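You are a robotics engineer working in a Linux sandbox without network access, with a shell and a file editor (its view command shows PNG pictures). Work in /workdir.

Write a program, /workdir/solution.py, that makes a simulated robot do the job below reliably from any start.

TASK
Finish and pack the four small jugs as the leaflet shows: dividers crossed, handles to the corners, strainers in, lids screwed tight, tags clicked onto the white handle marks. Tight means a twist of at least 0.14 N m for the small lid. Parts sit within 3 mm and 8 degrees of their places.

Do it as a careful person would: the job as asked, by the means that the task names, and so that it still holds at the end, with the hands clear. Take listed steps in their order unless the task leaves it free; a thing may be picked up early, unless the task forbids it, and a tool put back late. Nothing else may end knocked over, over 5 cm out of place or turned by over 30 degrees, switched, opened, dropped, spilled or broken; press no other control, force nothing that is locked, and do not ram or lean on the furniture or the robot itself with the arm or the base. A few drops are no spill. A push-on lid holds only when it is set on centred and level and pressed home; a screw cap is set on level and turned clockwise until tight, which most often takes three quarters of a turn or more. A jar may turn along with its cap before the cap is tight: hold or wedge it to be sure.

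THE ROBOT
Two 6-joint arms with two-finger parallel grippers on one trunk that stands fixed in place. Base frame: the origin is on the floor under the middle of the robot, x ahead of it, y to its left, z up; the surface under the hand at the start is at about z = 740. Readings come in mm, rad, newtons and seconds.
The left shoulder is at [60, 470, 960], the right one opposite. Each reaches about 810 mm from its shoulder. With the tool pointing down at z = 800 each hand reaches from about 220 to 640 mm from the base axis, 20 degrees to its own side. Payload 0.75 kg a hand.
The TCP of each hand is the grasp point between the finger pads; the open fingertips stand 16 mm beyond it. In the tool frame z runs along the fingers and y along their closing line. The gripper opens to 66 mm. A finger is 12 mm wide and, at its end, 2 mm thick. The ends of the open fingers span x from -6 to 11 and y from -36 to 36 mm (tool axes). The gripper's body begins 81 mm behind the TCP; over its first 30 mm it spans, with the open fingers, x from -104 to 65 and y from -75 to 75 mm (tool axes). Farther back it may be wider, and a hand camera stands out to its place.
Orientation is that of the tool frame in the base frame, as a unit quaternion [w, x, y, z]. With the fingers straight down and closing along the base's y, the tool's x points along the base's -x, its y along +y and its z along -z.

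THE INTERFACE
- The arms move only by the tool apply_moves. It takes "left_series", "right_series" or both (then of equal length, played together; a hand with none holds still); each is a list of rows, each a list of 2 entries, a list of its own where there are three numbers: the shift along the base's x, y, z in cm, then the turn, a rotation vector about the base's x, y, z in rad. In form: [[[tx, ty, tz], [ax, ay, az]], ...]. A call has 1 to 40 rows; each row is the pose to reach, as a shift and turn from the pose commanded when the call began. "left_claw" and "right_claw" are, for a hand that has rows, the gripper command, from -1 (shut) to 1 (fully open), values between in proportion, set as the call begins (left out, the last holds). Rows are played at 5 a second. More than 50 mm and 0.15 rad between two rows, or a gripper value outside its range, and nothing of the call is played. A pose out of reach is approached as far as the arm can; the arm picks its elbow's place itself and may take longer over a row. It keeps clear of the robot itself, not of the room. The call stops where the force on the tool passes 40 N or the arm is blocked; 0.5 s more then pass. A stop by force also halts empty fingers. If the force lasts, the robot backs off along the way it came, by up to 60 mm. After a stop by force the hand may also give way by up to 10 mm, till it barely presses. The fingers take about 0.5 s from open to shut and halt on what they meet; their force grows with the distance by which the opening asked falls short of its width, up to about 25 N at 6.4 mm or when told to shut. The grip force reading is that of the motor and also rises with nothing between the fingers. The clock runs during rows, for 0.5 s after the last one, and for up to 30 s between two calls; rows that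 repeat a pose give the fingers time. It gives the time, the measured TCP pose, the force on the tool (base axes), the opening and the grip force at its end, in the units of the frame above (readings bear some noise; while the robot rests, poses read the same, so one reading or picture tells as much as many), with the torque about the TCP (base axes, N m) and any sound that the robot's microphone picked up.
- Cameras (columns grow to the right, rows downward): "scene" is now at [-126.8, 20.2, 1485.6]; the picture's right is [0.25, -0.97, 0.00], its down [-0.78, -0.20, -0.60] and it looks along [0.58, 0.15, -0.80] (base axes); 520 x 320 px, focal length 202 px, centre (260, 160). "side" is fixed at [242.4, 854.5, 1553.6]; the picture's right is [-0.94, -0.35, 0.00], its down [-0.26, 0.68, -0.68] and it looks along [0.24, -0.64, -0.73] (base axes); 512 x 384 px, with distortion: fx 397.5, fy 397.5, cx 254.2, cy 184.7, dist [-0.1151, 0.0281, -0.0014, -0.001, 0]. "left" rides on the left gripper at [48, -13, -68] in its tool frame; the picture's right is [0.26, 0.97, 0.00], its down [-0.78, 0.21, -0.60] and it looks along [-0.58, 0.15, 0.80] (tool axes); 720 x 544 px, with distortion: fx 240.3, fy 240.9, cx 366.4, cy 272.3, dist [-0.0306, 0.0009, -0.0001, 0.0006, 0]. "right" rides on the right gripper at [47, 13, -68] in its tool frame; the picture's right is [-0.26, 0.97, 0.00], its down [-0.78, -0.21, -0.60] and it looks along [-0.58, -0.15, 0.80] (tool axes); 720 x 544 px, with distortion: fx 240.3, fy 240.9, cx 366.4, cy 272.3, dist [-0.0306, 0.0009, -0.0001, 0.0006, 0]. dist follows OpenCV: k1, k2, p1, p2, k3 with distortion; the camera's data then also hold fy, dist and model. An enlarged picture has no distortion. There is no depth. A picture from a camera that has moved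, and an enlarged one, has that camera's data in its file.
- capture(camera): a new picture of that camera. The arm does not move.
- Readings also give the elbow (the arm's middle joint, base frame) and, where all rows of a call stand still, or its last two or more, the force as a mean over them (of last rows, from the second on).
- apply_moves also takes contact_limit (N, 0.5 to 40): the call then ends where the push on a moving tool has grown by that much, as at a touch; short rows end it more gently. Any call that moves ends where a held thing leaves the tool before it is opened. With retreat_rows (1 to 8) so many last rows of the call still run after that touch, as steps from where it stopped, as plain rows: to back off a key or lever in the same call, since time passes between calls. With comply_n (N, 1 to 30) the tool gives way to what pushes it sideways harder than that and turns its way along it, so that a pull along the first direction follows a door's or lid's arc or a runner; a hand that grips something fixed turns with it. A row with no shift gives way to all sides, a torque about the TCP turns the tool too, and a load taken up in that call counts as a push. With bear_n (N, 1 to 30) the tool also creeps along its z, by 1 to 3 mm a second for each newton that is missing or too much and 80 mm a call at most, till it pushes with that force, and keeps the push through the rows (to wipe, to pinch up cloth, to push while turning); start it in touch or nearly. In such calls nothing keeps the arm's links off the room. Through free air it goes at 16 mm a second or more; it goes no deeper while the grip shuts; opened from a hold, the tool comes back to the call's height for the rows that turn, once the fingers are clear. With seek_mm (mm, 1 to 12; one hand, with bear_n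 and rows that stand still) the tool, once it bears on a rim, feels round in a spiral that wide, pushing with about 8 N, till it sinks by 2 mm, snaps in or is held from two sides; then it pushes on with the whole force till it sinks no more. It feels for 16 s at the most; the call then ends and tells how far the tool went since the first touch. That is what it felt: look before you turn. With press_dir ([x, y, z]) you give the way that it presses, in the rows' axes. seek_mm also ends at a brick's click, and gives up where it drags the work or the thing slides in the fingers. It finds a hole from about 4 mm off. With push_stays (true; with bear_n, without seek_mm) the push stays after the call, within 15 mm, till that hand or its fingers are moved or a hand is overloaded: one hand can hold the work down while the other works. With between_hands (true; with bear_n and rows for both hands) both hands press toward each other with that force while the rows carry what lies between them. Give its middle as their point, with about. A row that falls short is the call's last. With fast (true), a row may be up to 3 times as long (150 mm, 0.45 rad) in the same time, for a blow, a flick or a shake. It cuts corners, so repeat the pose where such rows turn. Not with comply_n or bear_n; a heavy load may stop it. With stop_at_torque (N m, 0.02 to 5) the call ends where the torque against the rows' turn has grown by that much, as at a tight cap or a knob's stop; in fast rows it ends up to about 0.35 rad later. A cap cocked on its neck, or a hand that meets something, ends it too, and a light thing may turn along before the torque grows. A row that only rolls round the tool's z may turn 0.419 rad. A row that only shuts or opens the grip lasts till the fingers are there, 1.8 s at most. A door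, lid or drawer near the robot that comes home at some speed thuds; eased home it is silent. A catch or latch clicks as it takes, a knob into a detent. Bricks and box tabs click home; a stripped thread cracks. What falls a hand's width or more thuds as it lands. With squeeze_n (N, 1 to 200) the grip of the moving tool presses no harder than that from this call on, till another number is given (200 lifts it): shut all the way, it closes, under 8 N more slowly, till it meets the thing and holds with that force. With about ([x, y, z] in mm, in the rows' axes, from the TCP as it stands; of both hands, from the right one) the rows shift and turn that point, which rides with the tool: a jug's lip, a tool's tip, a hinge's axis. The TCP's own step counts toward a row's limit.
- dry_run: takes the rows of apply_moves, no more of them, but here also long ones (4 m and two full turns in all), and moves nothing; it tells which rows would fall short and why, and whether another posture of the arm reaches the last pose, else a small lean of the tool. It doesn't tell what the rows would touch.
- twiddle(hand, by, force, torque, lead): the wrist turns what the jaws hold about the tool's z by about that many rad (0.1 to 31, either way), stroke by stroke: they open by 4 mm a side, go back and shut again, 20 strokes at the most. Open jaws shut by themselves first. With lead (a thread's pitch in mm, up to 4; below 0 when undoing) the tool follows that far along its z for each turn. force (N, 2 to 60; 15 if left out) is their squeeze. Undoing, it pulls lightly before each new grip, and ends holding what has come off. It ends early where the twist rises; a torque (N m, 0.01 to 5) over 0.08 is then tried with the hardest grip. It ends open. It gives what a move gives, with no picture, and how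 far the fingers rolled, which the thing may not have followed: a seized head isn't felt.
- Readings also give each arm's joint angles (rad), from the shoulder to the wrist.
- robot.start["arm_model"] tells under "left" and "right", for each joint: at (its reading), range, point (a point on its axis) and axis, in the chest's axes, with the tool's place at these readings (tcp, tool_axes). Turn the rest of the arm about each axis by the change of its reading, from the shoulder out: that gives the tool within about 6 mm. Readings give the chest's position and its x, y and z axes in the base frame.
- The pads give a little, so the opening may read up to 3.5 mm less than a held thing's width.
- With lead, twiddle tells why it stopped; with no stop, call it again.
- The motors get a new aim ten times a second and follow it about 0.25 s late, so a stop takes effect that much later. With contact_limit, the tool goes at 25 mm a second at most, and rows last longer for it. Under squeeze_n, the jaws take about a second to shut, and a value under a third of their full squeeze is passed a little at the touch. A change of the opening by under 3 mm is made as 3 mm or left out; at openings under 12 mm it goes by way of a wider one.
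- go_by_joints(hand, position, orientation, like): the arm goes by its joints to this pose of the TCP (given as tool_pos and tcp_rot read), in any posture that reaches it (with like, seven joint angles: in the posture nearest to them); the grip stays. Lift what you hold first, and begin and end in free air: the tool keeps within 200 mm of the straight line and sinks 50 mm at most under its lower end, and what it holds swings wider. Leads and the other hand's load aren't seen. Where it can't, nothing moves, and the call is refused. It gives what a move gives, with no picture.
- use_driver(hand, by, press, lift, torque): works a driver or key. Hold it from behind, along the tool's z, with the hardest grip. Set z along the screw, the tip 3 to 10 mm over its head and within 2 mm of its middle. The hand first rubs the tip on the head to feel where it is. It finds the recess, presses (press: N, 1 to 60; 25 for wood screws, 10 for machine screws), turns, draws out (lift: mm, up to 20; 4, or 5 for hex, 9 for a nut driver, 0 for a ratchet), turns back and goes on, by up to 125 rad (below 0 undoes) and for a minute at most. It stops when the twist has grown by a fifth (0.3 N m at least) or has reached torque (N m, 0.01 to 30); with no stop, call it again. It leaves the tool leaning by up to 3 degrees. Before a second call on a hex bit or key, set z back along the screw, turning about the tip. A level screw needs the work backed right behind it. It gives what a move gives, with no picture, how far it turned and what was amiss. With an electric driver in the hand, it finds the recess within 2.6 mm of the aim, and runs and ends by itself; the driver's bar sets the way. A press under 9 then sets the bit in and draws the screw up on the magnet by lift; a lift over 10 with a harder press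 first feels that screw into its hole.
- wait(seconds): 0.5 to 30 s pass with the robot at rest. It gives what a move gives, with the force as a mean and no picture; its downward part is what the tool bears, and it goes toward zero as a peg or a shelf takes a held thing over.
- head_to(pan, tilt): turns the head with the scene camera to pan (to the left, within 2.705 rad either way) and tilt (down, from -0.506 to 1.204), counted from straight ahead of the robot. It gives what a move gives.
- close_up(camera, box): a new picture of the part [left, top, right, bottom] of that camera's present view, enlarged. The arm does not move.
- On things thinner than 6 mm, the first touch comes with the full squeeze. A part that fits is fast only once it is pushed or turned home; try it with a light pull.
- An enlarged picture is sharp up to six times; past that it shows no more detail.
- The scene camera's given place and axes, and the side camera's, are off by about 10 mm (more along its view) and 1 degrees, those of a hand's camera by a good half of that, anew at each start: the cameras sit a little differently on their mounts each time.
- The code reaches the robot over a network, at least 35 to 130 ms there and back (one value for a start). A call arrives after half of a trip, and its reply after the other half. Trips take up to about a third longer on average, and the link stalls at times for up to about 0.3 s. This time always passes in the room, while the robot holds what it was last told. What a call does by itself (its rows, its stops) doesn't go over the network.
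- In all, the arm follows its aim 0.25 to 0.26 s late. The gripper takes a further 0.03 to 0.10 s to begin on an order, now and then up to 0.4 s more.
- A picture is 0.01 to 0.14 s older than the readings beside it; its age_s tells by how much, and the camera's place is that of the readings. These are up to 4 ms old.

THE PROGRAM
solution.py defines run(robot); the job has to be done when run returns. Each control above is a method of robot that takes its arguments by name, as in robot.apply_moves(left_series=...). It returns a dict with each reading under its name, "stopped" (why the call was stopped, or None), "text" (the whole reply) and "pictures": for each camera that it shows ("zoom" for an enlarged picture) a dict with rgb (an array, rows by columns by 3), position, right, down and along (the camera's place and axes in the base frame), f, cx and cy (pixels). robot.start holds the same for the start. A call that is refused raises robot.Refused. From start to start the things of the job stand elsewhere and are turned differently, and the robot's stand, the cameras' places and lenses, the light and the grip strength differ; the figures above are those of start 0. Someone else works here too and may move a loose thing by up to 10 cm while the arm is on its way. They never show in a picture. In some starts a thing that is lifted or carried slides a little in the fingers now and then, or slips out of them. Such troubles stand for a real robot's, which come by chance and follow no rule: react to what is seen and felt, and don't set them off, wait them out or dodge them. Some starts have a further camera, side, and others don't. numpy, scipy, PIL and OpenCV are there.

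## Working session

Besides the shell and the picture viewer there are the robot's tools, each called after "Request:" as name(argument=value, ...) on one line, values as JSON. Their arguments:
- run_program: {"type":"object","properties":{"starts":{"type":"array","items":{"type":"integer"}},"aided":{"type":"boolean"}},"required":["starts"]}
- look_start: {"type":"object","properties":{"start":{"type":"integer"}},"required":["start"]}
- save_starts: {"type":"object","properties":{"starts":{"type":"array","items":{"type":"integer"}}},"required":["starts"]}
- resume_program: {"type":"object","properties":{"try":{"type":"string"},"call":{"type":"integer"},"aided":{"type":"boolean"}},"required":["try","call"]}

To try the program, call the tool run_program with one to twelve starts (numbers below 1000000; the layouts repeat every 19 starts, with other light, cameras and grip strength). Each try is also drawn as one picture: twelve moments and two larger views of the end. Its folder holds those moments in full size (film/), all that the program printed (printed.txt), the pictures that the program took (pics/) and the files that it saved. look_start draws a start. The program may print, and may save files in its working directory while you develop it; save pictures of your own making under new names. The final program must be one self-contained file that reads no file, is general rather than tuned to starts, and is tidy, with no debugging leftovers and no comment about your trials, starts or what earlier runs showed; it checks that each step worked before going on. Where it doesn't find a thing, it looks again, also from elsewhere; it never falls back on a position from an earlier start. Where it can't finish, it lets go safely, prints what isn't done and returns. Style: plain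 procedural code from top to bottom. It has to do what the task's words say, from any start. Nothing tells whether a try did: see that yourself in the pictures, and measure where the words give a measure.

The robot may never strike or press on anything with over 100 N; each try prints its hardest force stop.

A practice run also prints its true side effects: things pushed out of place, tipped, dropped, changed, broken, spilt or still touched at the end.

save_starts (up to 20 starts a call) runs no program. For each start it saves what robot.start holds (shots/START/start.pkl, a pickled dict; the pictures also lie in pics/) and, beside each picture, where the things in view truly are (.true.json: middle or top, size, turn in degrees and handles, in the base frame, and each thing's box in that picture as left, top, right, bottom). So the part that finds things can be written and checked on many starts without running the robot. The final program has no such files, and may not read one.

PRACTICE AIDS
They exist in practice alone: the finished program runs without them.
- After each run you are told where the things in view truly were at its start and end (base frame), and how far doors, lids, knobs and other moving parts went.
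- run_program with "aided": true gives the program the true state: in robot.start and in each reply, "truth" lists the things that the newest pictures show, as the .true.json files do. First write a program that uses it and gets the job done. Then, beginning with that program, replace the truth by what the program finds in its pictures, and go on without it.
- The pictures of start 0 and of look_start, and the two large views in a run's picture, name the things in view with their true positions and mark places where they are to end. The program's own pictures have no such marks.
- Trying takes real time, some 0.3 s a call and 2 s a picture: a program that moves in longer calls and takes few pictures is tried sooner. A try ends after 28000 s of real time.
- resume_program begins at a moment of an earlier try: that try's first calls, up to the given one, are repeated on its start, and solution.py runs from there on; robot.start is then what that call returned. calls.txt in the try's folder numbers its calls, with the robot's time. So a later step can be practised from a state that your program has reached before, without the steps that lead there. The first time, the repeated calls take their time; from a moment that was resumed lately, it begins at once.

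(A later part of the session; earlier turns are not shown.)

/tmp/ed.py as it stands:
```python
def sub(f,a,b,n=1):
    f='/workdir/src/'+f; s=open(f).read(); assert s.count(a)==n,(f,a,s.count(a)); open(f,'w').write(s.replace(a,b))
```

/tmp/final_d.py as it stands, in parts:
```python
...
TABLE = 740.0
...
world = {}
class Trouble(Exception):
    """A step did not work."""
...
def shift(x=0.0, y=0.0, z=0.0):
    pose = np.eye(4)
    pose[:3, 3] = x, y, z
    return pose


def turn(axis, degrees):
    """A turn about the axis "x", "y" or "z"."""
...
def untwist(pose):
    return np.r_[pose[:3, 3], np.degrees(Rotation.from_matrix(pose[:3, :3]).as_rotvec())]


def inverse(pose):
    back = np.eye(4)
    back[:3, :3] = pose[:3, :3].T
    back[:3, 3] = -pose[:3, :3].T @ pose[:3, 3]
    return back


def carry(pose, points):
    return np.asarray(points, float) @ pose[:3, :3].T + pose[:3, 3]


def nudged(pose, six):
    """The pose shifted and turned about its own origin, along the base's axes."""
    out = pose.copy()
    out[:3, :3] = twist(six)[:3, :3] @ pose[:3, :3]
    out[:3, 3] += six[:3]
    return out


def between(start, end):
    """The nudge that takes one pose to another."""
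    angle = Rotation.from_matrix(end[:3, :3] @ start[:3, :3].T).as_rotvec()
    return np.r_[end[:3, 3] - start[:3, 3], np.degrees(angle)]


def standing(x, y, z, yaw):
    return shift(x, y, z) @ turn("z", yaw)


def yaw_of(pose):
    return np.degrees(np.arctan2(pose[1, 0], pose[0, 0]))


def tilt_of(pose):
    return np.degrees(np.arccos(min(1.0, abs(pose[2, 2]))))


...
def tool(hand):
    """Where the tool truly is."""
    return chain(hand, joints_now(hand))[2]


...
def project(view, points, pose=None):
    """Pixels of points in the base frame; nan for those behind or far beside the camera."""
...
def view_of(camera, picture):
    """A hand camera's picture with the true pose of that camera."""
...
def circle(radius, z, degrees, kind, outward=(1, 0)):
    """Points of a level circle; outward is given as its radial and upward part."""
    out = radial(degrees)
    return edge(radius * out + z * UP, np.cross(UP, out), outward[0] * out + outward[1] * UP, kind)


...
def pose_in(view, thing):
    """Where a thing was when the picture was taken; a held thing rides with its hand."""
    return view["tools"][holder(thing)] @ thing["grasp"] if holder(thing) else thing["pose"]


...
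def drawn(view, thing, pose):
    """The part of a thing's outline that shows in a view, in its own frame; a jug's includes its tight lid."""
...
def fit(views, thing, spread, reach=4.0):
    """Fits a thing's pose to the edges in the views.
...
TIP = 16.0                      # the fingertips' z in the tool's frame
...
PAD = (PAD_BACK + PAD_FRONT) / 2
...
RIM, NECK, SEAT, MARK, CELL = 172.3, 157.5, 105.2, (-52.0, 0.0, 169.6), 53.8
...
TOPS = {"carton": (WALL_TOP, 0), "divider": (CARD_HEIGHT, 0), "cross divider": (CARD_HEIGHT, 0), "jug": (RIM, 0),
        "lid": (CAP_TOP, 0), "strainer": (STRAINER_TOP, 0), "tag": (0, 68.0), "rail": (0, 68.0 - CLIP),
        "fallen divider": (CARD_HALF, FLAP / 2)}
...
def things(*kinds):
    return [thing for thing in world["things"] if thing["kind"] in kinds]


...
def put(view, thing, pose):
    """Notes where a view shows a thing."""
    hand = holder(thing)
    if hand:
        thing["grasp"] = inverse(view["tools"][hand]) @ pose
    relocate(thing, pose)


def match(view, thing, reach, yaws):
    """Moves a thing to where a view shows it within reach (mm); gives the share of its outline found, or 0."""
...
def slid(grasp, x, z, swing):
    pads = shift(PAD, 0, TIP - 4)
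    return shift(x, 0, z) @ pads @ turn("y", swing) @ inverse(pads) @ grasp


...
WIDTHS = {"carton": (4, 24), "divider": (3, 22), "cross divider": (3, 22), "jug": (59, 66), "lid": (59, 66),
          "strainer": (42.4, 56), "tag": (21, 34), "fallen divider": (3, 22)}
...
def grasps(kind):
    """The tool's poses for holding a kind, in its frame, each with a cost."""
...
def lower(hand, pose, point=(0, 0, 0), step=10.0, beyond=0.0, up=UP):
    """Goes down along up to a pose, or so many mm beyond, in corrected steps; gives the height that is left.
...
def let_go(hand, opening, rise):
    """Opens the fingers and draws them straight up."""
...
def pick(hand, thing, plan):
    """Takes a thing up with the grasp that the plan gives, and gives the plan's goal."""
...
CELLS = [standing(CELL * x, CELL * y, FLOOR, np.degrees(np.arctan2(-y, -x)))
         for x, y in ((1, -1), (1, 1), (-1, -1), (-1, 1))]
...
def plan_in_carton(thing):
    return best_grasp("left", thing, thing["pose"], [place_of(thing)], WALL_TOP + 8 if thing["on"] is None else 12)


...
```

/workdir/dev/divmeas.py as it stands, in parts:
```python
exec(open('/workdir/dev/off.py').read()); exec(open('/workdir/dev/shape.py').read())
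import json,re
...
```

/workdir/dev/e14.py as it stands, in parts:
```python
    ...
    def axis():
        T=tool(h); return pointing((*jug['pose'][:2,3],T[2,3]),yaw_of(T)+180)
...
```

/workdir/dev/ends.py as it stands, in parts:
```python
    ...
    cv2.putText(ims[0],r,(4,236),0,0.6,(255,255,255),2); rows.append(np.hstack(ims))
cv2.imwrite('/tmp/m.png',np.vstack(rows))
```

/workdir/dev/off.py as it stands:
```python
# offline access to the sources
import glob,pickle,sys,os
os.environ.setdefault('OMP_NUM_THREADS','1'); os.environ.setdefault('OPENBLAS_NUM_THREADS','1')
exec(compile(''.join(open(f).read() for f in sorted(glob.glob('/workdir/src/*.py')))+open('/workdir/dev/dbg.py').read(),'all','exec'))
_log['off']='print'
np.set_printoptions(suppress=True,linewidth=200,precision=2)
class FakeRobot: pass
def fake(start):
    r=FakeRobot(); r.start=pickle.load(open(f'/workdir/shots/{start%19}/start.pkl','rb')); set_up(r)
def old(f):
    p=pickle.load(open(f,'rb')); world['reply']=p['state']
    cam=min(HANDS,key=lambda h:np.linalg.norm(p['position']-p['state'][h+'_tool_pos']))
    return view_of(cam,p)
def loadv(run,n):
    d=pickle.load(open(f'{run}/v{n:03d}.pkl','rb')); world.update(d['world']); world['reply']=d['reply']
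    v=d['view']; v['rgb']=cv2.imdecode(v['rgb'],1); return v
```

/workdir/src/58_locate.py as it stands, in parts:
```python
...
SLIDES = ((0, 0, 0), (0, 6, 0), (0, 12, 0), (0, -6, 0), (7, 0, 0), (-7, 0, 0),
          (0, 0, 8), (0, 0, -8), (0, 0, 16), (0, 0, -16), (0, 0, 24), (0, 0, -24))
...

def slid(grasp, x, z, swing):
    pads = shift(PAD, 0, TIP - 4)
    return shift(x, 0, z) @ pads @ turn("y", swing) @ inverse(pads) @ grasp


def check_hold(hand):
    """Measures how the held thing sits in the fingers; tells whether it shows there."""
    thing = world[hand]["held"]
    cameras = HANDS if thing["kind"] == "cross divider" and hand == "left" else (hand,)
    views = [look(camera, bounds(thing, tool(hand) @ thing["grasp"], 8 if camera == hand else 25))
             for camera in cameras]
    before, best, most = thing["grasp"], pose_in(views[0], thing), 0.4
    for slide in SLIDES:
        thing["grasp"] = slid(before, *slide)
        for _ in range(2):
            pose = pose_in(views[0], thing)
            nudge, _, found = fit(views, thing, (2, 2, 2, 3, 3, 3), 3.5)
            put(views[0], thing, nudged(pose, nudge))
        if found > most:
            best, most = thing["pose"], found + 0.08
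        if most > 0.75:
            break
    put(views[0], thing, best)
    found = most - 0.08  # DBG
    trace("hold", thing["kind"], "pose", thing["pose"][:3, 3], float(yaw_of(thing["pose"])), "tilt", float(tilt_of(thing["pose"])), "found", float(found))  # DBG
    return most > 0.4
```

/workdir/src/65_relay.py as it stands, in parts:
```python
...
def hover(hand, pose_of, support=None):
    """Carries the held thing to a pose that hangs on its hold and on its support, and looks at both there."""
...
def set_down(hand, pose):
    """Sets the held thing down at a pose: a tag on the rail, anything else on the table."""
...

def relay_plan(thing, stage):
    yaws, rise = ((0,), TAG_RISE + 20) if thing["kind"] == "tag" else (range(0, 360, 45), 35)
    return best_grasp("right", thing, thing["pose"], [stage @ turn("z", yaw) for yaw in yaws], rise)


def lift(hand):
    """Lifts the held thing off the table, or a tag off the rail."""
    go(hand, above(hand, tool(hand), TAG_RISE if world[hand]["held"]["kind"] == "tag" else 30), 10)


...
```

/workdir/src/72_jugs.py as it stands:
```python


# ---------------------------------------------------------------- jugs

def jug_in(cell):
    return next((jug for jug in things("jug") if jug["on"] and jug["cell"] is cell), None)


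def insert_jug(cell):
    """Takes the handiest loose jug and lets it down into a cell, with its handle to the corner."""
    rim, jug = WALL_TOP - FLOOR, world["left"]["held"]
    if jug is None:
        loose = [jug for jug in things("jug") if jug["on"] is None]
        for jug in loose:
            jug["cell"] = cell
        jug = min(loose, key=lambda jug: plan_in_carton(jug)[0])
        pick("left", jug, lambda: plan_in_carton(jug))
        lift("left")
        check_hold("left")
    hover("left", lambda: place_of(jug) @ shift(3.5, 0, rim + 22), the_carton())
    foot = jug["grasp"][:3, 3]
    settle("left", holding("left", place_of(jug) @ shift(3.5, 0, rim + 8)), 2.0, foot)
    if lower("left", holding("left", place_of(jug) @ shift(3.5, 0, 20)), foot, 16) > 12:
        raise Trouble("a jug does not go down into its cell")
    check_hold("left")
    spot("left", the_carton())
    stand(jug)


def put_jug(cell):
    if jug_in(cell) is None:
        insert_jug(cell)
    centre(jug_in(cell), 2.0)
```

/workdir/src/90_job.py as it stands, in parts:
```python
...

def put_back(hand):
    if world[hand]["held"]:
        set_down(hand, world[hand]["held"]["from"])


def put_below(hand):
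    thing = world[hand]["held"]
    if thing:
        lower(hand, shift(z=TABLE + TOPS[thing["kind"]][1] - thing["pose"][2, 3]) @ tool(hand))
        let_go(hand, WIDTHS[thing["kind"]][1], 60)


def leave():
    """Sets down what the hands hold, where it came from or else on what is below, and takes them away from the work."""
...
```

View /workdir/runs/083_start116/film.png

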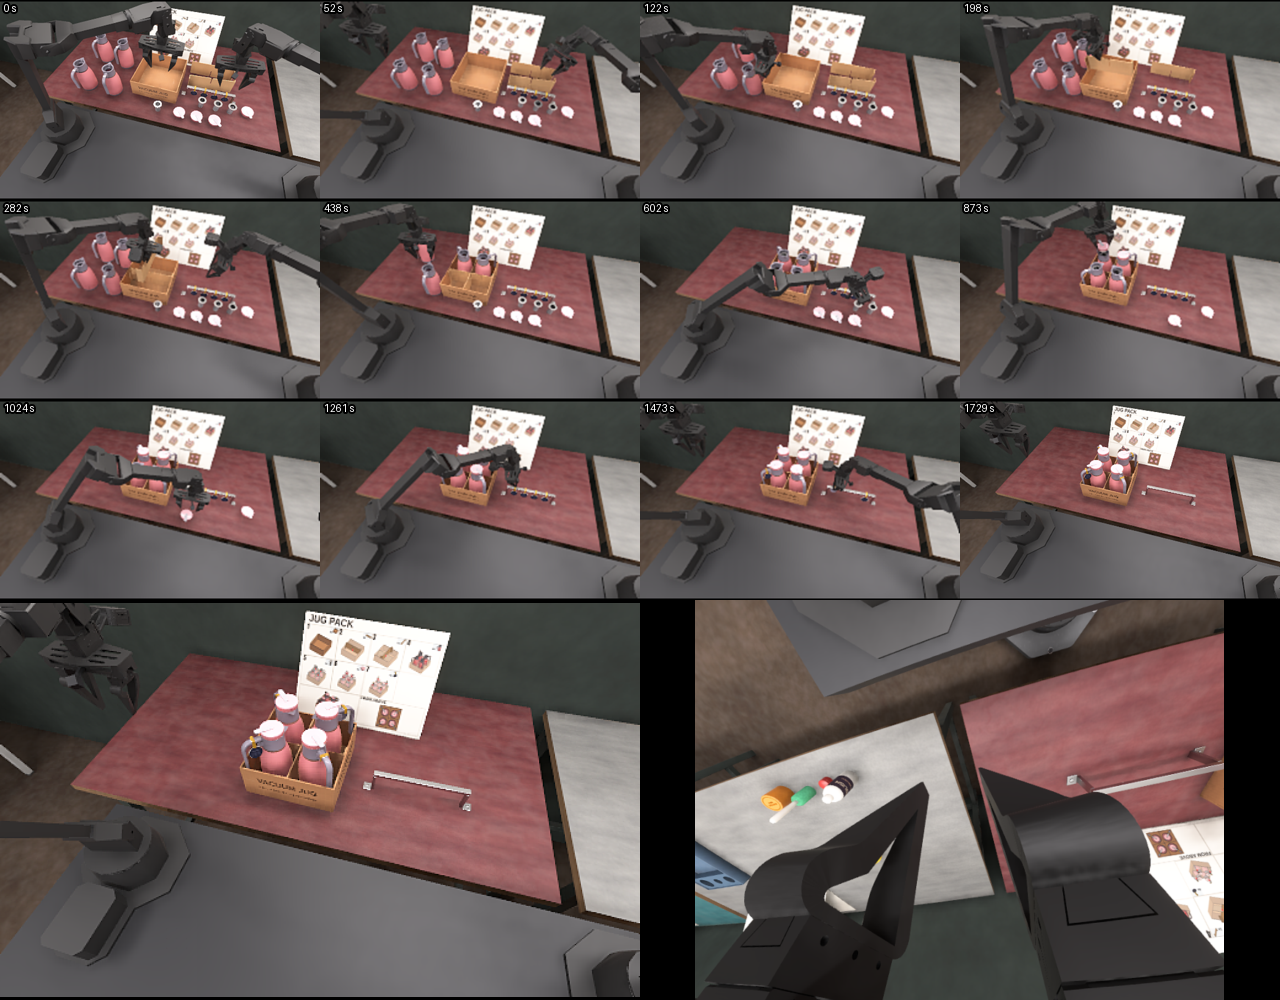

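```bash
cd /workdir; grep -n "TROUBLE\|PICK\|hold\|STEP\|route" runs/084_start113/log.txt | tail -40 | cut -c1-170; ls runs/084_start113/*.pkl | grep cp_; cat dev/full.py; cat src/68_carton.py
```

```text
340:200.4 STEP 3 cross divider real 127 cpu 49 MB 465
341:200.4 PICK right cross divider 4.81 [118.5  -20.95  85.48] lean 8.00 yaw 90.00
342:200.4 route right 29 0 0 0.00 [30, 30]
369:219.4 route right 14 0 30 0.00 [30, 30]
374:223.2 hold cross divider pose [339.52  30.96 886.48] -90.19 tilt 1.21 found 0.88
375:223.2 PICK left cross divider 1.67 [-53.42   0.    86.  ] lean 0.00 yaw -0.00
376:223.2 route left 12 0 30 0.00 [30, 30]
401:238.4 route right 28 0 0 0.00 [27, 30]
404:245.9 route right 16 0 0 0.00 [30, 23]
406:250.1 route left 49 0 60 0.00 [25, 27]
413:261.9 hold cross divider pose [491.54 253.49 873.17] -0.08 tilt 5.38 found 0.68
458:280.7 hold cross divider pose [482.83 253.43 745.64] 0.76 tilt 1.08 found 0.92
462:285.7 route right 17 0 0 0.00 [30, 30]
474:290.1 STEP 4 carton within reach real 167 cpu 54 MB 465
476:290.1 STEP 5 jug 1 real 167 cpu 54 MB 465
477:290.1 PICK left jug 1.55 [  3.81  -1.02 157.78] lean 8.00 yaw 165.00
478:290.1 route left 27 0 30 0.00 [30, 30]
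512:309.2 hold jug pose [380.74 577.36 767.64] 1.62 tilt 0.62 found 0.84
513:309.2 route left 45 0 180 0.00 [27, 29]
519:320.5 hold jug pose [529.62 203.54 859.65] 135.40 tilt 1.43 found 0.92
542:331.0 hold jug pose [533.69 202.06 764.18] 135.32 tilt 0.53 found 0.90
580:347.3 PICK left jug 0.00 [ -3.42   0.   158.3 ] lean 0.00 yaw -0.00
581:347.3 route left 26 0 0 0.00 [30, 30]
611:365.6 hold jug pose [537.22 196.76 758.98] 135.40 tilt 0.36 found 0.70
631:373.4 STEP 6 jug 2 real 203 cpu 59 MB 465
632:373.4 PICK left jug 0.00 [  3.42   0.   158.3 ] lean 0.00 yaw 180.00
633:373.4 route left 11 0 0 0.00 [30, 30]
662:388.6 hold jug pose [354.7  422.52 767.  ] -9.63 tilt 0.36 found 0.83
663:388.6 TROUBLE the left hand finds no free way
666:396.1 route left 20 0 0 0.00 [30, 28]
671:401.2 hold jug pose [527.56 305.31 860.63] -134.48 tilt 1.72 found 0.81
692:410.3 hold jug pose [532.38 305.35 764.43] -134.12 tilt 0.08 found 0.83
713:417.5 STEP 7 jug 3 real 226 cpu 62 MB 465
714:417.5 PICK left jug 0.80 [  2.83   0.   158.74] lean 8.00 yaw 180.00
715:417.5 route left 20 0 0 0.00 [30, 30]
744:434.4 hold jug pose [614.82 434.24 765.15] -10.06 tilt 0.46 found 0.83
745:434.4 route left 35 0 180 4.01 [13, 29]
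750:443.8 hold jug pose [431.08 200.94 857.24] 45.23 tilt 0.55 found 0.82
771:453.6 hold jug pose [431.25 199.36 764.3 ] 45.35 tilt 0.33 found 0.80
803:468.3 route left 14 0 0 0.00 [30, 30]
runs/084_start113/cp_s01.pkl
runs/084_start113/cp_s02.pkl
runs/084_start113/cp_s03.pkl
runs/084_start113/cp_s04.pkl
runs/084_start113/cp_s05.pkl
runs/084_start113/cp_s06.pkl
runs/084_start113/cp_s07.pkl
runs/084_start113/cp_s08.pkl
import traceback as _tb
def report():
    """true state, where the aid gives it"""
    T=_log.get('truth')
    if T: trace('TRUTH',*[(t['name'][-5:],t['centre'],t['yaw'],t['tilt']) for t in (T if isinstance(T,list) else T['things'])])
def run(robot):
    d=begin(robot); world.setdefault('lost',[]); to_do=steps(); first=world.get('step',_FIRST if d else 0)
    if d and 'step' not in world and first>=9:
        name_cells()
    for t in world['things']: t.setdefault('from',t['pose']); t.setdefault('askew',0.0)
    for j in things('jug'):
        if 'cell' in j: j['cell']=min(CELLS,key=lambda c:np.abs(c-j['cell']).sum())
    try:
        for k,(name,*step) in enumerate(to_do):
            if k<first or k in _SKIP: continue
            if k>=_LAST: break
            trace('STEP',k,name,'real %d'%(_time.time()-_log['t0']),'cpu %d'%_time.process_time(),'MB %d'%(__import__('resource').getrusage(0).ru_maxrss/1024))
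            attempt(*step); world['step']=k+1; checkpoint('s%02d'%(k+1))
        print('done',int(world['reply']['t']))
    except (Trouble,robot.Refused) as t:
        print('STOPPED at',k,name,t); trace('STOPPED',_tb.format_exc())
    except Exception:
        print('CRASH at',k,name,_tb.format_exc()[-600:]); trace('CRASH',_tb.format_exc()); return
    leave(); trace('END','real %d'%(_time.time()-_log['t0']),'cpu %d'%_time.process_time(),'MB %d'%(__import__('resource').getrusage(0).ru_maxrss/1024))
import os as _os
_FIRST,_LAST,_SKIP=13,99,()


# ---------------------------------------------------------------- the carton

# The cells in the order of filling, farthest from the left arm first, as places in the carton.
CELLS = [standing(CELL * x, CELL * y, FLOOR, np.degrees(np.arctan2(-y, -x)))
         for x, y in ((1, -1), (1, 1), (-1, -1), (-1, 1))]
FARTHEST = 562.0                # from the left shoulder to a jug whose lid the upright tool reaches


def the_carton():
    return things("carton")[0]


def overreach(pose):
    """By how much a cell of the carton at this pose is too far away."""
    return max(np.linalg.norm((pose @ cell)[:2, 3] - world["left"]["shoulder"][:2]) for cell in CELLS) - FARTHEST


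def pulls(carton):
    """Short, free shifts of the carton toward the left arm, the best first."""
    others = cKDTree(np.concatenate([carry(thing["pose"], DOTS[thing["kind"]]) for thing in world["things"]
                                     if not rests_on(thing, carton)]))
    walls = carry(carton["pose"], LOAD_DOTS["carton"])

    def free(way):
        return others.query(walls + way, distance_upper_bound=20)[0].min()

    options, least = [], min(6, free(0) - 1)
    for heading in radial(range(70, 220, 10)):
        for length in range(8, 170, 5):
            over, spare = overreach(shift(*length * heading) @ carton["pose"]), free(length * heading)
            if spare < least:
                break
            if over < overreach(carton["pose"]) - 3:
                cost = length + 5 * max(0, over + 10) + 100 * (over > 0) + 60 * (length > 45) + 8 * max(0, 15 - spare)
                options.append((cost, length * heading))
    return [way for _, way in sorted(options, key=lambda option: option[0])]


def draw_carton_near():
    """Slides the carton toward the left arm by its wall, if a cell is out of that arm's reach."""
    carton = the_carton()

    def plan():
        for way in pulls(carton)[:12:3]:
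            def off_centre(grasp):
                return abs(np.cross(unit(way), (carton["pose"] @ grasp)[:3, 3] - carton["pose"][:3, 3])[2]) / 15

            best = best_grasp("left", carton, carton["pose"], [shift(*way) @ carton["pose"]], 50, off_centre)
            if best[0] < np.inf:
                return best
        return np.inf, None, None

    for _ in range(2):
        if world["left"]["held"] or overreach(carton["pose"]) < -5 or plan()[0] == np.inf:
            return
        goal, height = pick("left", carton, plan), carton["pose"][2, 3]
        go("left", holding("left", goal), 6)
        relocate(carton, shift(z=height - carton["pose"][2, 3]) @ carton["pose"])
        let_go("left", 20, 90)
        in_place("left", carton)
        trace("PULLED", between(goal, carton["pose"]), float(overreach(carton["pose"])))  # DBG


def place_of(thing):
    """Where a jug or a divider is to stand."""
    return the_carton()["pose"] @ thing["cell"]


def plan_in_carton(thing):
    return best_grasp("left", thing, thing["pose"], [place_of(thing)], WALL_TOP + 8 if thing["on"] is None else 12)


def release_in_carton(thing):
    relocate(thing, shift(z=place_of(thing)[2, 3] - thing["pose"][2, 3]) @ thing["pose"])
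    thing["on"] = the_carton()
    let_go("left", WIDTHS[thing["kind"]][1], 85)


def stand(thing):
    """Lets the held jug or divider down on its place from just above it."""
    foot = thing["grasp"][:3, 3]
    servo("left", holding("left", place_of(thing) @ shift(1, 0, 10)), foot)
    settle("left", holding("left", place_of(thing) @ shift(z=5)), 0.8, foot, 10, 3.5)
    trace("LEFT", between(place_of(thing), thing["pose"]))  # DBG
    release_in_carton(thing)


def off_place(thing):
    """Looks from above at a jug or a divider in the carton; gives how far it is off, 8 degrees counting as 3 mm."""
    away = (tool("left") - thing["pose"])[:3, 3]
    if np.hypot(*away[:2]) > 70 or away[2] < TOPS[thing["kind"]][0] + 45:
        cost, grasp, _ = plan_in_carton(thing)
        if cost == np.inf:
            raise Trouble("a %s in the carton is out of reach" % thing["kind"])
        travel("left", above("left", thing["pose"] @ grasp, 85), WIDTHS[thing["kind"]][1])
    in_place("left", the_carton())
    in_place("left", thing)
    off = inverse(place_of(thing)) @ thing["pose"]
    trace("OFF", thing["kind"], off[:3, 3], float(yaw_of(off)))  # DBG
    toward_handle = (shift(20) @ off @ shift(-20))[:2, 3]
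    return max(np.hypot(*off[:2, 3]), np.hypot(*toward_handle), off[2, 3] - 3, abs(yaw_of(off)) * 3 / 8)


def centre(thing, within):
    """Measures how a jug or a divider stands in the carton, and sets it right where it is off."""
    for tries in range(5):
        if not holder(thing):
            if off_place(thing) < within + (2.8 - within) * tries / 4:
                return
            pick("left", thing, lambda: plan_in_carton(thing))
            go("left", above("left", tool("left"), 12), 4)
        check_hold("left")
        stand(thing)
    raise Trouble("a %s does not stay on its place" % thing["kind"])
```

```bash
cd /workdir; cat src/20_camera.py | head -120; cat runs/083_start113/pics/334_zoom.json; grep -n "def jug_outline" -A28 src/40_shapes.py
```

```text
# ---------------------------------------------------------------- pictures

def given_pose(picture):
    """The camera's pose as the robot tells it: x to the right, y down, z along the view."""
    pose = shift(*picture["position"])
    axes = np.c_[picture["right"], picture["down"], picture["along"]]
    pose[:3, :3] = Rotation.from_matrix(axes).as_matrix()
    return pose


def project(view, points, pose=None):
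    """Pixels of points in the base frame; nan for those behind or far beside the camera."""
    seen = carry(inverse(view["pose"] if pose is None else pose), points)
    flat = seen[..., :2] / np.maximum(seen[..., 2:], 1e-6)
    square = np.minimum((flat ** 2).sum(-1, keepdims=True), 10.0)
    k1, k2, p1, p2, _ = view["dist"]
    bent = (flat * (1 + k1 * square + k2 * square ** 2 + 2 * flat @ [[p2], [p1]]) + square * [p2, p1])
    return np.where(square < 6, bent * view["focus"] + view["centre"], np.nan)


def sight(view, pixels):
    """Directions of pixels in the camera's own axes."""
    flat = (np.asarray(pixels, float).reshape(-1, 2) - view["centre"]) / view["focus"]
    flat = cv2.undistortPoints(flat[:, None], np.eye(3), view["dist"])[:, 0]
    return unit(np.c_[flat, np.ones(len(flat))])


def lens_of(picture):
    return {"focus": np.array([picture["f"], picture.get("fy", picture["f"])]),
            "centre": np.array([picture["cx"], picture["cy"]]) - 0.5,
            "dist": np.array(picture.get("dist", np.zeros(5)), float),
            "size": np.array(picture["rgb"].shape[1::-1])}


def view_of(camera, picture):
    """A hand camera's picture with the true pose of that camera."""
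    arm, view = world[camera], dict(lens_of(picture), camera=camera, rgb=picture["rgb"])
    view["tools"] = {hand: tool(hand) for hand in HANDS}
    view["gaps"] = {hand: gap(hand) for hand in HANDS}
    view["joints"] = joints_for(camera, arm["given offset"] @ given_pose(picture) @ inverse(arm["given mount"]))
    view["tools"][camera] = chain(camera, view["joints"] + arm["zero"])[2]
    view["pose"] = view["tools"][camera] @ arm["mount"]
    view["given"] = given_pose(picture)  # DBG
    keep(view)  # DBG
    return view


def look(camera, points=None):
    """A new view; given points, it is enlarged as far as they all stay in it."""
    if points is not None:
        lens = world[camera]["lens"]
        pixels = np.clip(np.nan_to_num(project(lens, points, tool(camera) @ world[camera]["mount"])), 0, lens["size"])
        half = lens["size"] / 2 * max(0.25, (np.ptp(pixels, axis=0) / lens["size"]).max())
        if half[0] < 0.4 * lens["size"][0]:
            middle = np.clip((pixels.min(0) + pixels.max(0)) / 2, half, lens["size"] - half)
            corners = [int(value) for value in np.r_[middle - half, middle + half]]
            return view_of(camera, world["robot"].close_up(camera=camera, box=corners)["pictures"]["zoom"])
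    return view_of(camera, world["robot"].capture(camera=camera)["pictures"][camera])


# ---------------------------------------------------------------- calibration of the arms

def spots(view):
    """Distinct spots of a hand camera's picture, away from the dark fingers."""
    dark = (cv2.blur(view["rgb"], (5, 5)).max(2) < 60).astype(np.uint8)
    dark = cv2.dilate(cv2.morphologyEx(dark, cv2.MORPH_OPEN, np.ones((7, 7))), np.ones((13, 13)))
    grey = cv2.cvtColor(view["rgb"], cv2.COLOR_RGB2GRAY)
    finder = cv2.SIFT_create(1200, contrastThreshold=0.015, enable_precise_upscale=True)
    points, marks = finder.detectAndCompute(grey, 1 - dark)
    return (sight(view, [point.pt for point in points]), np.array([point.size for point in points]),
            np.sqrt(marks / marks.sum(1, keepdims=True)))


def matched_rays(views):
    """Pairs of rays that show the same spot in two views, with the views' numbers and a weight."""
    found = [spots(view) for view in views]
    pairs = []
    for (i, (rays_a, size_a, marks_a)), (j, (rays_b, size_b, marks_b)) in itertools.combinations(enumerate(found), 2):
        unlike = 1 - marks_a @ marks_b.T
        best, two = unlike.argmin(1), np.partition(unlike, 1, axis=1)
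        good = two[:, 0] < 0.6 * two[:, 1]
        if views[i]["camera"] == views[j]["camera"]:
            good &= np.linalg.norm(rays_a - rays_b[best], axis=1) > 0.015
        if good.sum() < 12:
            continue
        a, b = rays_a[good], rays_b[best[good]]
        agree = cv2.findEssentialMat(a[:, :2] / a[:, 2:], b[:, :2] / b[:, 2:], np.eye(3), cv2.RANSAC, 0.99, 0.005)[1]
        if agree is not None and agree.sum() >= 12:
            size = np.maximum(size_a[good], size_b[best[good]])
            pairs.append((i, j, *(x[agree[:, 0] > 0] for x in (a, b, 1 / np.maximum(1, size / 5)))))
    return pairs


def adjust_arms(views, known):
    """Finds each joint's zero and each hand camera's mount, so that matched rays meet.

    known: for each hand, the information matrix of its mount.
    """
    pairs = matched_rays(views)
    spread = np.r_[np.tile([1.5, 1.5, 1.5, 3, 1.5, 2, 6, 6, 6, 0.6, 0.6, 0.6], 2), np.full(6 * len(views), 0.06)]
    prior, errors = np.diag(spread ** -2.0), np.zeros(len(spread))
    prior[6:12, 6:12] += known["left"]
    prior[18:24, 18:24] += known["right"]
    for blur in np.maximum(0.08 * 0.7 ** np.arange(22), 0.0025):
        poses, slopes = [], []
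        for k, view in enumerate(views):
            hand = view["camera"]
            own, jitter = 12 * HANDS.index(hand), 24 + 6 * k
            joints = view["joints"] + np.radians(errors[own:own + 6] + errors[jitter:jitter + 6])
            held = chain(hand, joints)[2]
            pose = held @ twist(errors[own + 6:own + 12]) @ world[hand]["mount"]
            slope = np.zeros((6, len(errors)))
            slope[:, own:own + 6] = slope[:, jitter:jitter + 6] = np.radians(jacobian(hand, joints, pose[:3, 3]))
            slope[:3, own + 6:own + 9] = held[:3, :3]
            slope[:3, own + 9:own + 12] = np.radians(np.cross(held[:3, :3].T, pose[:3, 3] - held[:3, 3]).T)
            slope[3:, own + 9:own + 12] = np.radians(held[:3, :3])
            poses.append(pose)
            slopes.append(slope)
{"position": [368.9, 340.5, 1058.5], "right": [0.5271, 0.8404, -0.1259], "down": [0.4556, -0.1543, 0.8766], "along": [0.7173, -0.5195, -0.4643], "f": 275.5, "cx": 482.7, "cy": 356.1, "age_s": 0.102}116:def jug_outline(eye):
117-    angles, near = np.arange(0, 360, 8.0), facing(eye, 64, 8)
118-    rows = [circle(29.3, RIM, angles[(angles > 30) & (angles < 330) & (abs(angles - 180) > 16)], "grey top"),
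119-            circle(22.8, RIM, angles[5:-4], "bright", (-1, 0)), circle(15.3, NECK, angles[::2], "dark"),
120-            flanks(((141, 29.5), (169, 29.5)), eye, "grey", 5), flanks(JUG_BODY[1:], eye, "pink", 6),
121-            circle(30.4, 132.4, near, "pink", (0, 1)), circle(43.4, 7, near, "pink", (0, -1)),
122-            polygon(rectangle((-56.5, -47.4), (-6.35, 6.35), MARK[2]), "bright", 3)]
123-    for side in (1, -1):
124-        rows += [segment((a[0], a[1] * side, RIM), (b[0], b[1] * side, RIM), (0.6, 0.8 * side, 0), "grey top", 2)
125-                 for a, b in zip(SPOUT, SPOUT[1:])]
126-        rows.append(segment((-32, 7 * side, 167), (-64, 7 * side, 167), (0, side, 0), "grey top", 3))
127-        if abs(eye[1]) < 0.3 * abs(eye[0] + 79):
128-            rows.append(segment((-79, 7 * side, 65), (-79, 7 * side, 145), (0, side, 0), "grey", 8))
129-    return np.concatenate(rows)
130-
131-
132-def lid_outline(eye):
133-    angles = np.arange(0, 360, 8.0)
134-    rows = [circle(29.5, CAP_TOP, angles[abs(angles - 180) > 20], "bright"), polygon(LEVER, "grey", 2.5),
135-            flanks(((CAP_LOW + 1, 29.5), (CAP_TOP - 2, 29.5)), eye, "red", 3),
136-            flanks(((1, 22.2), (12, 22.2)), eye, "grey", 3)]
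137-    if eye[2] < np.hypot(*eye[:2]):
138-        rows.append(circle(29.5, CAP_LOW, facing(eye, 64, 8), "red", (0, -1)))
139-    return np.concatenate(rows)
140-
141-
142-def strainer_outline(eye):
143-    angles = np.arange(0, 360, 10.0)
144-    return np.concatenate([circle(21.2, STRAINER_TOP, angles, "any"), circle(12.7, STRAINER_TOP, angles[::2], "any"),
```

```bash
cd /workdir; cat > /tmp/p2.py <<'EOF'
exec(open('/workdir/dev/off.py').read())
import json,time
trace=lambda *a:None
keep=lambda v:None
d=pickle.load(open('runs/084_start113/cp_s08.pkl','rb'))
world.update(d['world'] if 'world' in d else d)
if 'reply' in d: world['reply']=d['reply']
def pv(n):
    f=glob.glob('runs/083_start113/pics/%03d_*.png'%n)[0]; p=json.load(open(f[:-3]+'json')); p['rgb']=cv2.imread(f)[...,::-1].copy()
    return view_of('left',p)
jug=[j for j in things('jug') if j['on'] is None][0]; jug['cell']=CELLS[3]
world['reply']['left_finger_gap']=66
print('match',match(pv(323),jug,8,range(-16,17,4)),jug['pose'][:3,3],yaw_of(jug['pose']))
c,g,goal=plan_in_carton(jug); print(c,g[:3,3],tilt_of(g),yaw_of(g))
world['left']['held']=jug; world['reply']['left_finger_gap']=57.5
g0=inverse(g)
out=[]
for n in (331,334,340,357):
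    v=pv(n); res=[]
    for yaw in (0,-8,8,-16,16):
        for sl in ((0,0,0),(0,0,8),(0,0,-8),(0,6,0)):
            jug['grasp']=slid(g0,*sl)@turn('z',yaw)
            for _ in range(2):
                pose=pose_in(v,jug); nudge,_,found=fit([v],jug,(2,2,2,3,3,3),3.5); put(v,jug,nudged(pose,nudge))
            res.append((found,yaw,sl,jug['grasp']))
    print(n,' '.join('%.2f'%r[0] for r in res))
    b=max(res,key=lambda r:r[0]); print('  best',b[:3],'in jug frame',untwist(inverse(g0)@b[3]),'rim',carry(inverse(g0)@b[3],(0,0,RIM))-(0,0,RIM))
    im=v['rgb'][...,::-1].copy()
    for G,col in ((g0,(0,0,255)),(b[3],(0,255,0))):
        jug['grasp']=G; pose=pose_in(v,jug)
        for p in project(v,carry(pose,drawn(v,jug,pose)[:,:3])): cv2.circle(im,(int(p[0]),int(p[1])),1,col,-1)
    out.append(im[:380,300:])
cv2.imwrite('/tmp/m.png',np.vstack([np.hstack(out[:2]),np.hstack(out[2:])]))
EOF
timeout 120 python /tmp/p2.py
```

```text
match 0.8405797101449275 [671.09 571.21 739.83] -9.473576635179414
2.375873572357379 [ -4.39   0.   157.2 ] 15.999999999999995 -7.0167092985348775e-15
331 0.16 0.12 0.12 0.09 0.13 0.12 0.13 0.14 0.12 0.16 0.10 0.12 0.13 0.08 0.08 0.17 0.11 0.12 0.13 0.14
  best (np.float64(0.1676300578034682), -16, (0, 6, 0)) in jug frame [  2.04  -0.15  -9.23   0.13  -0.46 -13.  ] rim [ 0.63 -0.38 -9.23]
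334 0.22 0.23 0.13 0.25 0.23 0.21 0.18 0.19 0.19 0.18 0.16 0.20 0.22 0.18 0.17 0.26 0.23 0.19 0.22 0.21
  best (np.float64(0.26011560693641617), -16, (0, 6, 0)) in jug frame [  0.03  -2.41  -7.92  -0.69  -0.56 -16.37] rim [-1.32 -0.13 -7.94]
340 0.21 0.16 0.21 0.23 0.21 0.17 0.17 0.18 0.19 0.23 0.14 0.17 0.23 0.19 0.16 0.22 0.19 0.20 0.13 0.19
  best (np.float64(0.22905027932960895), 8, (0, 0, 8)) in jug frame [23.08  2.   -3.75  0.5  -7.71  4.07] rim [ 0.05 -0.33 -5.31]
357 0.18 0.14 0.15 0.16 0.14 0.13 0.14 0.14 0.13 0.12 0.12 0.17 0.14 0.10 0.14 0.16 0.12 0.12 0.12 0.16
  best (np.float64(0.18072289156626506), 0, (0, 0, 0)) in jug frame [-0.46 -0.22  2.35 -0.24 -0.31 -6.05] rim [-1.37  0.56  2.34]
```

View /tmp/m.png

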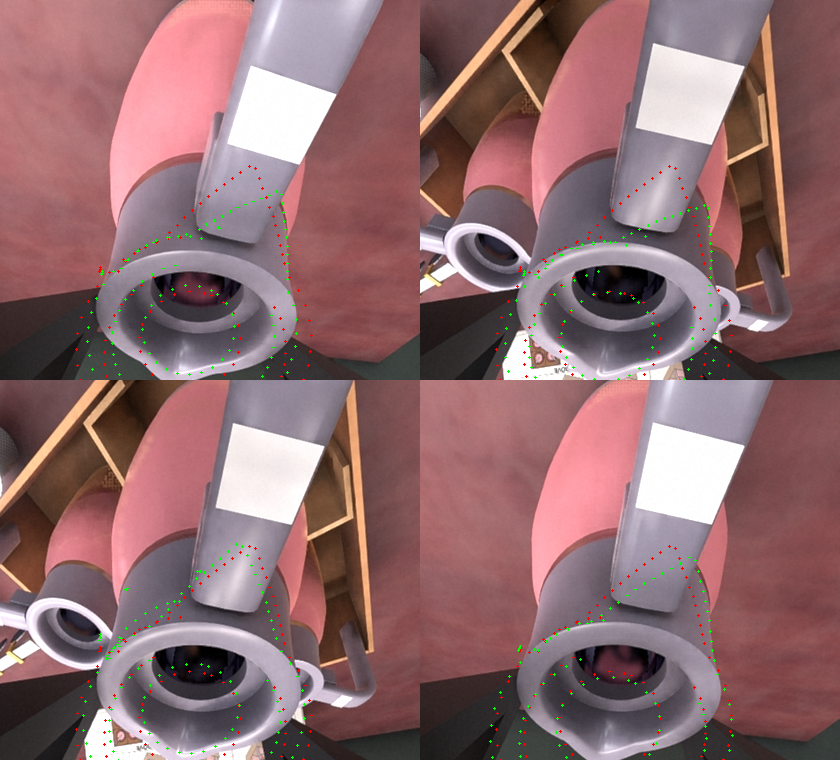

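```bash
cd /workdir; python - <<'EOF'
s=open('/tmp/p2.py').read()
s=s.replace("world['left']['held']=jug;","T=inverse(jug['pose'])@pv(331)['tools']['left']; g=min((G for G,_ in grasps('jug')),key=lambda G:np.linalg.norm(between(G,T)[3:])); print('actual',g[:3,3],tilt_of(g),yaw_of(g),between(g,T))\nworld['left']['held']=jug;")
open('/tmp/p2.py','w').write(s)
EOF
timeout 120 python /tmp/p2.py
```

```text
match 0.8405797101449275 [671.09 571.21 739.83] -9.473576635179414
2.375873572357379 [ -4.39   0.   157.2 ] 15.999999999999995 -7.0167092985348775e-15
actual [  1.5    0.   159.35] 24.000000000000004 180.0 [-1.24  1.53 25.56  0.2   0.51  0.36]
331 0.15 0.20 0.17 0.18 0.17 0.17 0.13 0.21 0.18 0.16 0.16 0.18 0.19 0.16 0.12 0.16 0.13 0.08 0.11 0.13
  best (np.float64(0.2094240837696335), -8, (0, 6, 0)) in jug frame [-1.42 -3.62 -6.68 -2.26  0.58 -5.6 ] rim [ 0.64  3.07 -6.82]
334 0.22 0.23 0.21 0.19 0.20 0.24 0.15 0.17 0.25 0.21 0.17 0.27 0.25 0.23 0.17 0.24 0.18 0.19 0.15 0.19
  best (np.float64(0.2669902912621359), 8, (0, 6, 0)) in jug frame [-4.34 -0.76 -7.27 -0.31  2.02  9.55] rim [ 1.61  0.68 -7.38]
340 0.24 0.21 0.17 0.26 0.19 0.22 0.14 0.16 0.22 0.24 0.17 0.23 0.26 0.25 0.14 0.18 0.16 0.16 0.16 0.17
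  best (np.float64(0.25888324873096447), 0, (0, 6, 0)) in jug frame [ 0.13 -2.95 -2.81 -1.44 -0.11  2.39] rim [-0.28  1.39 -2.87]
357 0.20 0.16 0.12 0.21 0.18 0.16 0.14 0.17 0.25 0.16 0.12 0.21 0.23 0.18 0.12 0.19 0.18 0.10 0.17 0.13
  best (np.float64(0.25257731958762886), 8, (0, 0, 0)) in jug frame [-3.53 -1.25 -2.69 -0.32  2.83  5.62] rim [ 4.91  0.12 -2.9 ]
```

View /tmp/m.png

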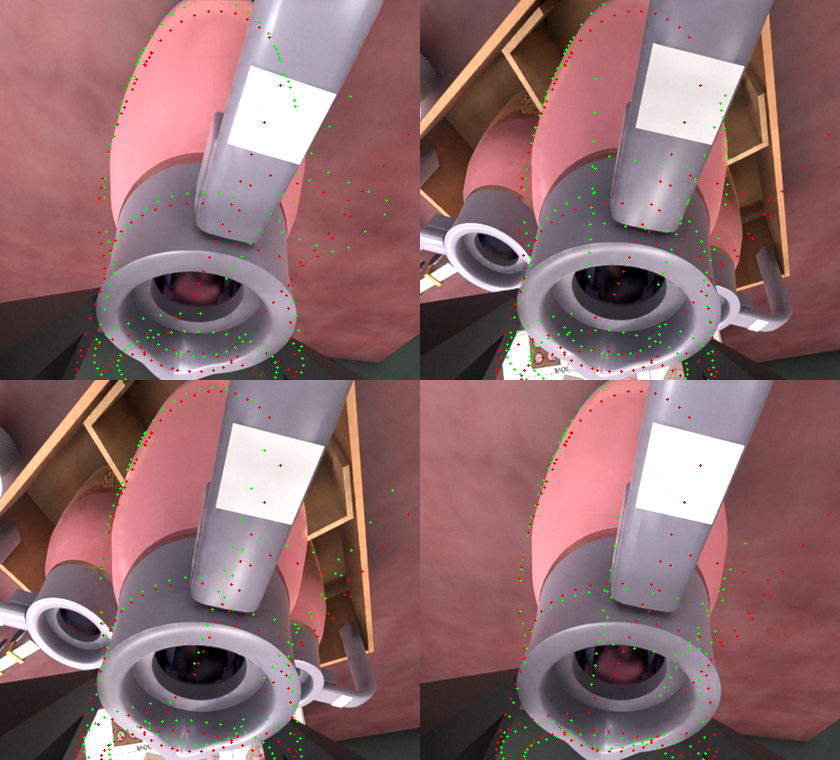

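```bash
cd /workdir; python - <<'EOF'
s=open('/tmp/p2.py').read()
s=s.replace("for yaw in (0,-8,8,-16,16):","for yaw in (0,6,9,12,15,18,21):").replace("((0,0,0),(0,0,8),(0,0,-8),(0,6,0))","((0,0,0),(0,0,8),(0,0,-8))").replace("slid(g0,*sl)@turn('z',yaw)","slid(g0@shift(z=-yaw),*sl)")
open('/tmp/p2.py','w').write(s)
EOF
timeout 120 python /tmp/p2.py
```

```text
match 0.8405797101449275 [671.09 571.21 739.83] -9.473576635179414
2.375873572357379 [ -4.39   0.   157.2 ] 15.999999999999995 -7.0167092985348775e-15
actual [  1.5    0.   159.35] 24.000000000000004 180.0 [-1.24  1.53 25.56  0.2   0.51  0.36]
331 0.15 0.20 0.17 0.19 0.23 0.14 0.22 0.15 0.18 0.23 0.30 0.24 0.79 0.27 0.22 0.79 0.77 0.35 0.80 0.78 0.30
  best (np.float64(0.7980295566502463), 21, (0, 0, 0)) in jug frame [ -2.56  -2.32 -19.77  -0.81  -0.21   1.57] rim [ -3.22   0.11 -19.79]
334 0.22 0.23 0.21 0.24 0.23 0.17 0.23 0.18 0.17 0.25 0.18 0.18 0.64 0.19 0.26 0.62 0.33 0.22 0.62 0.26 0.21
  best (np.float64(0.6403940886699507), 15, (0, 0, 0)) in jug frame [ -2.42  -1.12 -20.2   -0.46  -0.79  -3.03] rim [ -4.76   0.33 -20.22]
340 0.24 0.21 0.17 0.23 0.16 0.16 0.24 0.18 0.15 0.20 0.21 0.18 0.62 0.27 0.22 0.63 0.23 0.24 0.62 0.23 0.21
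  best (np.float64(0.625615763546798), 18, (0, 0, 0)) in jug frame [ -2.35  -1.14 -20.27  -0.49  -0.79  -0.7 ] rim [ -4.72   0.33 -20.29]
357 0.20 0.16 0.12 0.21 0.18 0.13 0.21 0.17 0.12 0.21 0.15 0.20 0.85 0.17 0.36 0.85 0.27 0.80 0.85 0.29 0.70
  best (np.float64(0.8529411764705882), 15, (0, 0, 0)) in jug frame [ -2.01  -1.14 -19.97  -0.52  -0.96   4.94] rim [ -4.97   0.31 -20.  ]
```

View /tmp/m.png

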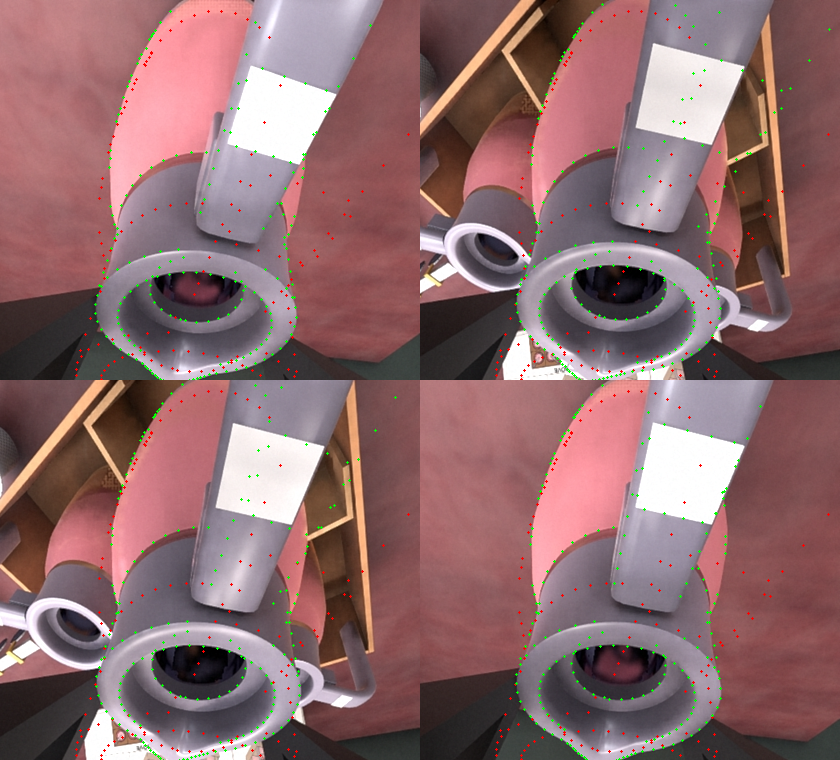

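```bash
cd /workdir; cp -r src /tmp/src_bak_084; cat > /tmp/e2.py <<'EOF'
exec(open('/tmp/ed.py').read())
sub('58_locate.py','''def slid(grasp, x, z, swing):
    pads = shift(PAD, 0, TIP - 4)
    return shift(x, 0, z) @ pads @ turn("y", swing) @ inverse(pads) @ grasp
''','''def holds(thing):
    """The ways in which a held thing may sit in the fingers by now; a jug may also sink and turn about its own axis."""
    grasp, pads = thing["grasp"], shift(PAD, 0, TIP - 4)
    ways = [shift(x, 0, z) @ pads @ turn("y", swing) @ inverse(pads) @ grasp for x, z, swing in SLIDES]
    if thing["kind"] == "jug":
        ways += [grasp @ standing(0, 0, -sunk, yaw) for sunk in range(0, 25, 6) for yaw in (0, 8, -8) if sunk or yaw]
    return ways
''')
sub('58_locate.py','''    before, best, most = thing["grasp"], pose_in(views[0], thing), 0.4
    for slide in SLIDES:
        thing["grasp"] = slid(before, *slide)
''','''    best, most = pose_in(views[0], thing), 0.4
    for grasp in holds(thing):
        thing["grasp"] = grasp
''')
sub('72_jugs.py','''def insert_jug(cell):''','''def take_jug(jug):
    """Lifts a loose jug; where it slides far in the fingers, it is set down and taken anew."""
    for last in (False, False, True):
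        pick("left", jug, lambda: plan_in_carton(jug))
        mouth = carry(jug["grasp"], (0, 0, RIM))
        lift("left")
        if not check_hold("left"):
            put_below("left")
        elif last or np.linalg.norm(carry(jug["grasp"], (0, 0, RIM)) - mouth) < 10:
            if _FORCE:  # DBG
                _FORCE.pop()("left")  # DBG
                continue  # DBG
            return
        else:
            put_back("left")
    raise Trouble("a jug does not show in the hand")


def insert_jug(cell):''')
sub('72_jugs.py','''        pick("left", jug, lambda: plan_in_carton(jug))
        lift("left")
        check_hold("left")
    hover(''','''        take_jug(jug)
    hover(''')
old='''def put_back(hand):
    if world[hand]["held"]:
        set_down(hand, world[hand]["held"]["from"])


def put_below(hand):
    thing = world[hand]["held"]
    if thing:
        lower(hand, shift(z=TABLE + TOPS[thing["kind"]][1] - thing["pose"][2, 3]) @ tool(hand))
        let_go(hand, WIDTHS[thing["kind"]][1], 60)


'''
sub('90_job.py',old,'')
sub('65_relay.py','def relay_plan(thing, stage):',old+'def relay_plan(thing, stage):')
EOF
python /tmp/e2.py; grep -n "slid(\|\bholds\b *[=+]" src/*.py; sed -i 's/^_FIRST,_LAST,_SKIP=13,99,()/_FIRST,_LAST,_SKIP=13,99,(); _FORCE=[]/' dev/full.py
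cat > /tmp/p3.py <<'EOF'
s=open('/tmp/p2.py').read()
exec(s[:s.index("out=[]")])
jug['grasp']=g0
for n in (331,334,340,357):
    v=pv(n); look=lambda *a:v; tool=lambda h:v['tools'][h]; t=time.time()
    print(n,check_hold('left'),untwist(inverse(g0)@jug['grasp']),round(fit([v],jug,(2,2,2,3,3,3),3.5)[2],2),round(time.time()-t,1))
EOF
python /tmp/p3.py; python mk.py dev/full.py runs/084_start113/cp_s08.pkl '_LAST=9' '_FORCE=[put_below,put_back]'
```

```text
src/60_grasp.py:23:        holds = [((CARD_LENGTH - CARD_HALF, y, FLAP - 9), 90, abs(y) / 30) for y in (0, 25, -25)]
src/60_grasp.py:26:        holds = [((x * end, 0, CARD_HEIGHT - 8), 0, x / 30) for x in (28, 50, 75, 98) for end in (1, -1)]
src/60_grasp.py:27:        holds += [((end * (CARD_LENGTH - CARD_HALF), end * flap * 17, CARD_HEIGHT - 8), 90, 4) for end in (1, -1)]
src/60_grasp.py:31:        holds = [((-middle, y, WALL_TOP - 8), 90, 0) for y in range(-90, 91, 30)]
src/60_grasp.py:32:        holds += [((x, middle, WALL_TOP - 8), 0, 0) for x in range(-90, 91, 30)]
src/70_dividers.py:20:        divider["grasp"] = slid(grasp, 0, 0, swing)
src/70_dividers.py:25:    put(view, divider, view["tools"]["right"] @ slid(grasp, 0, 0, max(range(-60, 61, 2), key=fitting)))
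match 0.8405797101449275 [671.09 571.21 739.83] -9.473576635179414
2.375873572357379 [ -4.39   0.   157.2 ] 15.999999999999995 -7.0167092985348775e-15
actual [  1.5    0.   159.35] 24.000000000000004 180.0 [-1.24  1.53 25.56  0.2   0.51  0.36]
331 True [ -2.59  -2.3  -19.76  -0.8   -0.2    1.67] 0.78 3.0
334 True [ -2.23  -1.21 -20.12  -0.56  -0.86   4.93] 0.73 0.3
340 True [ -2.21  -1.19 -20.1   -0.55  -0.87   4.91] 0.75 0.3
357 True [ -1.98  -1.16 -19.98  -0.53  -0.97   4.96] 0.86 0.2
resume at call 308
2568 lines
```

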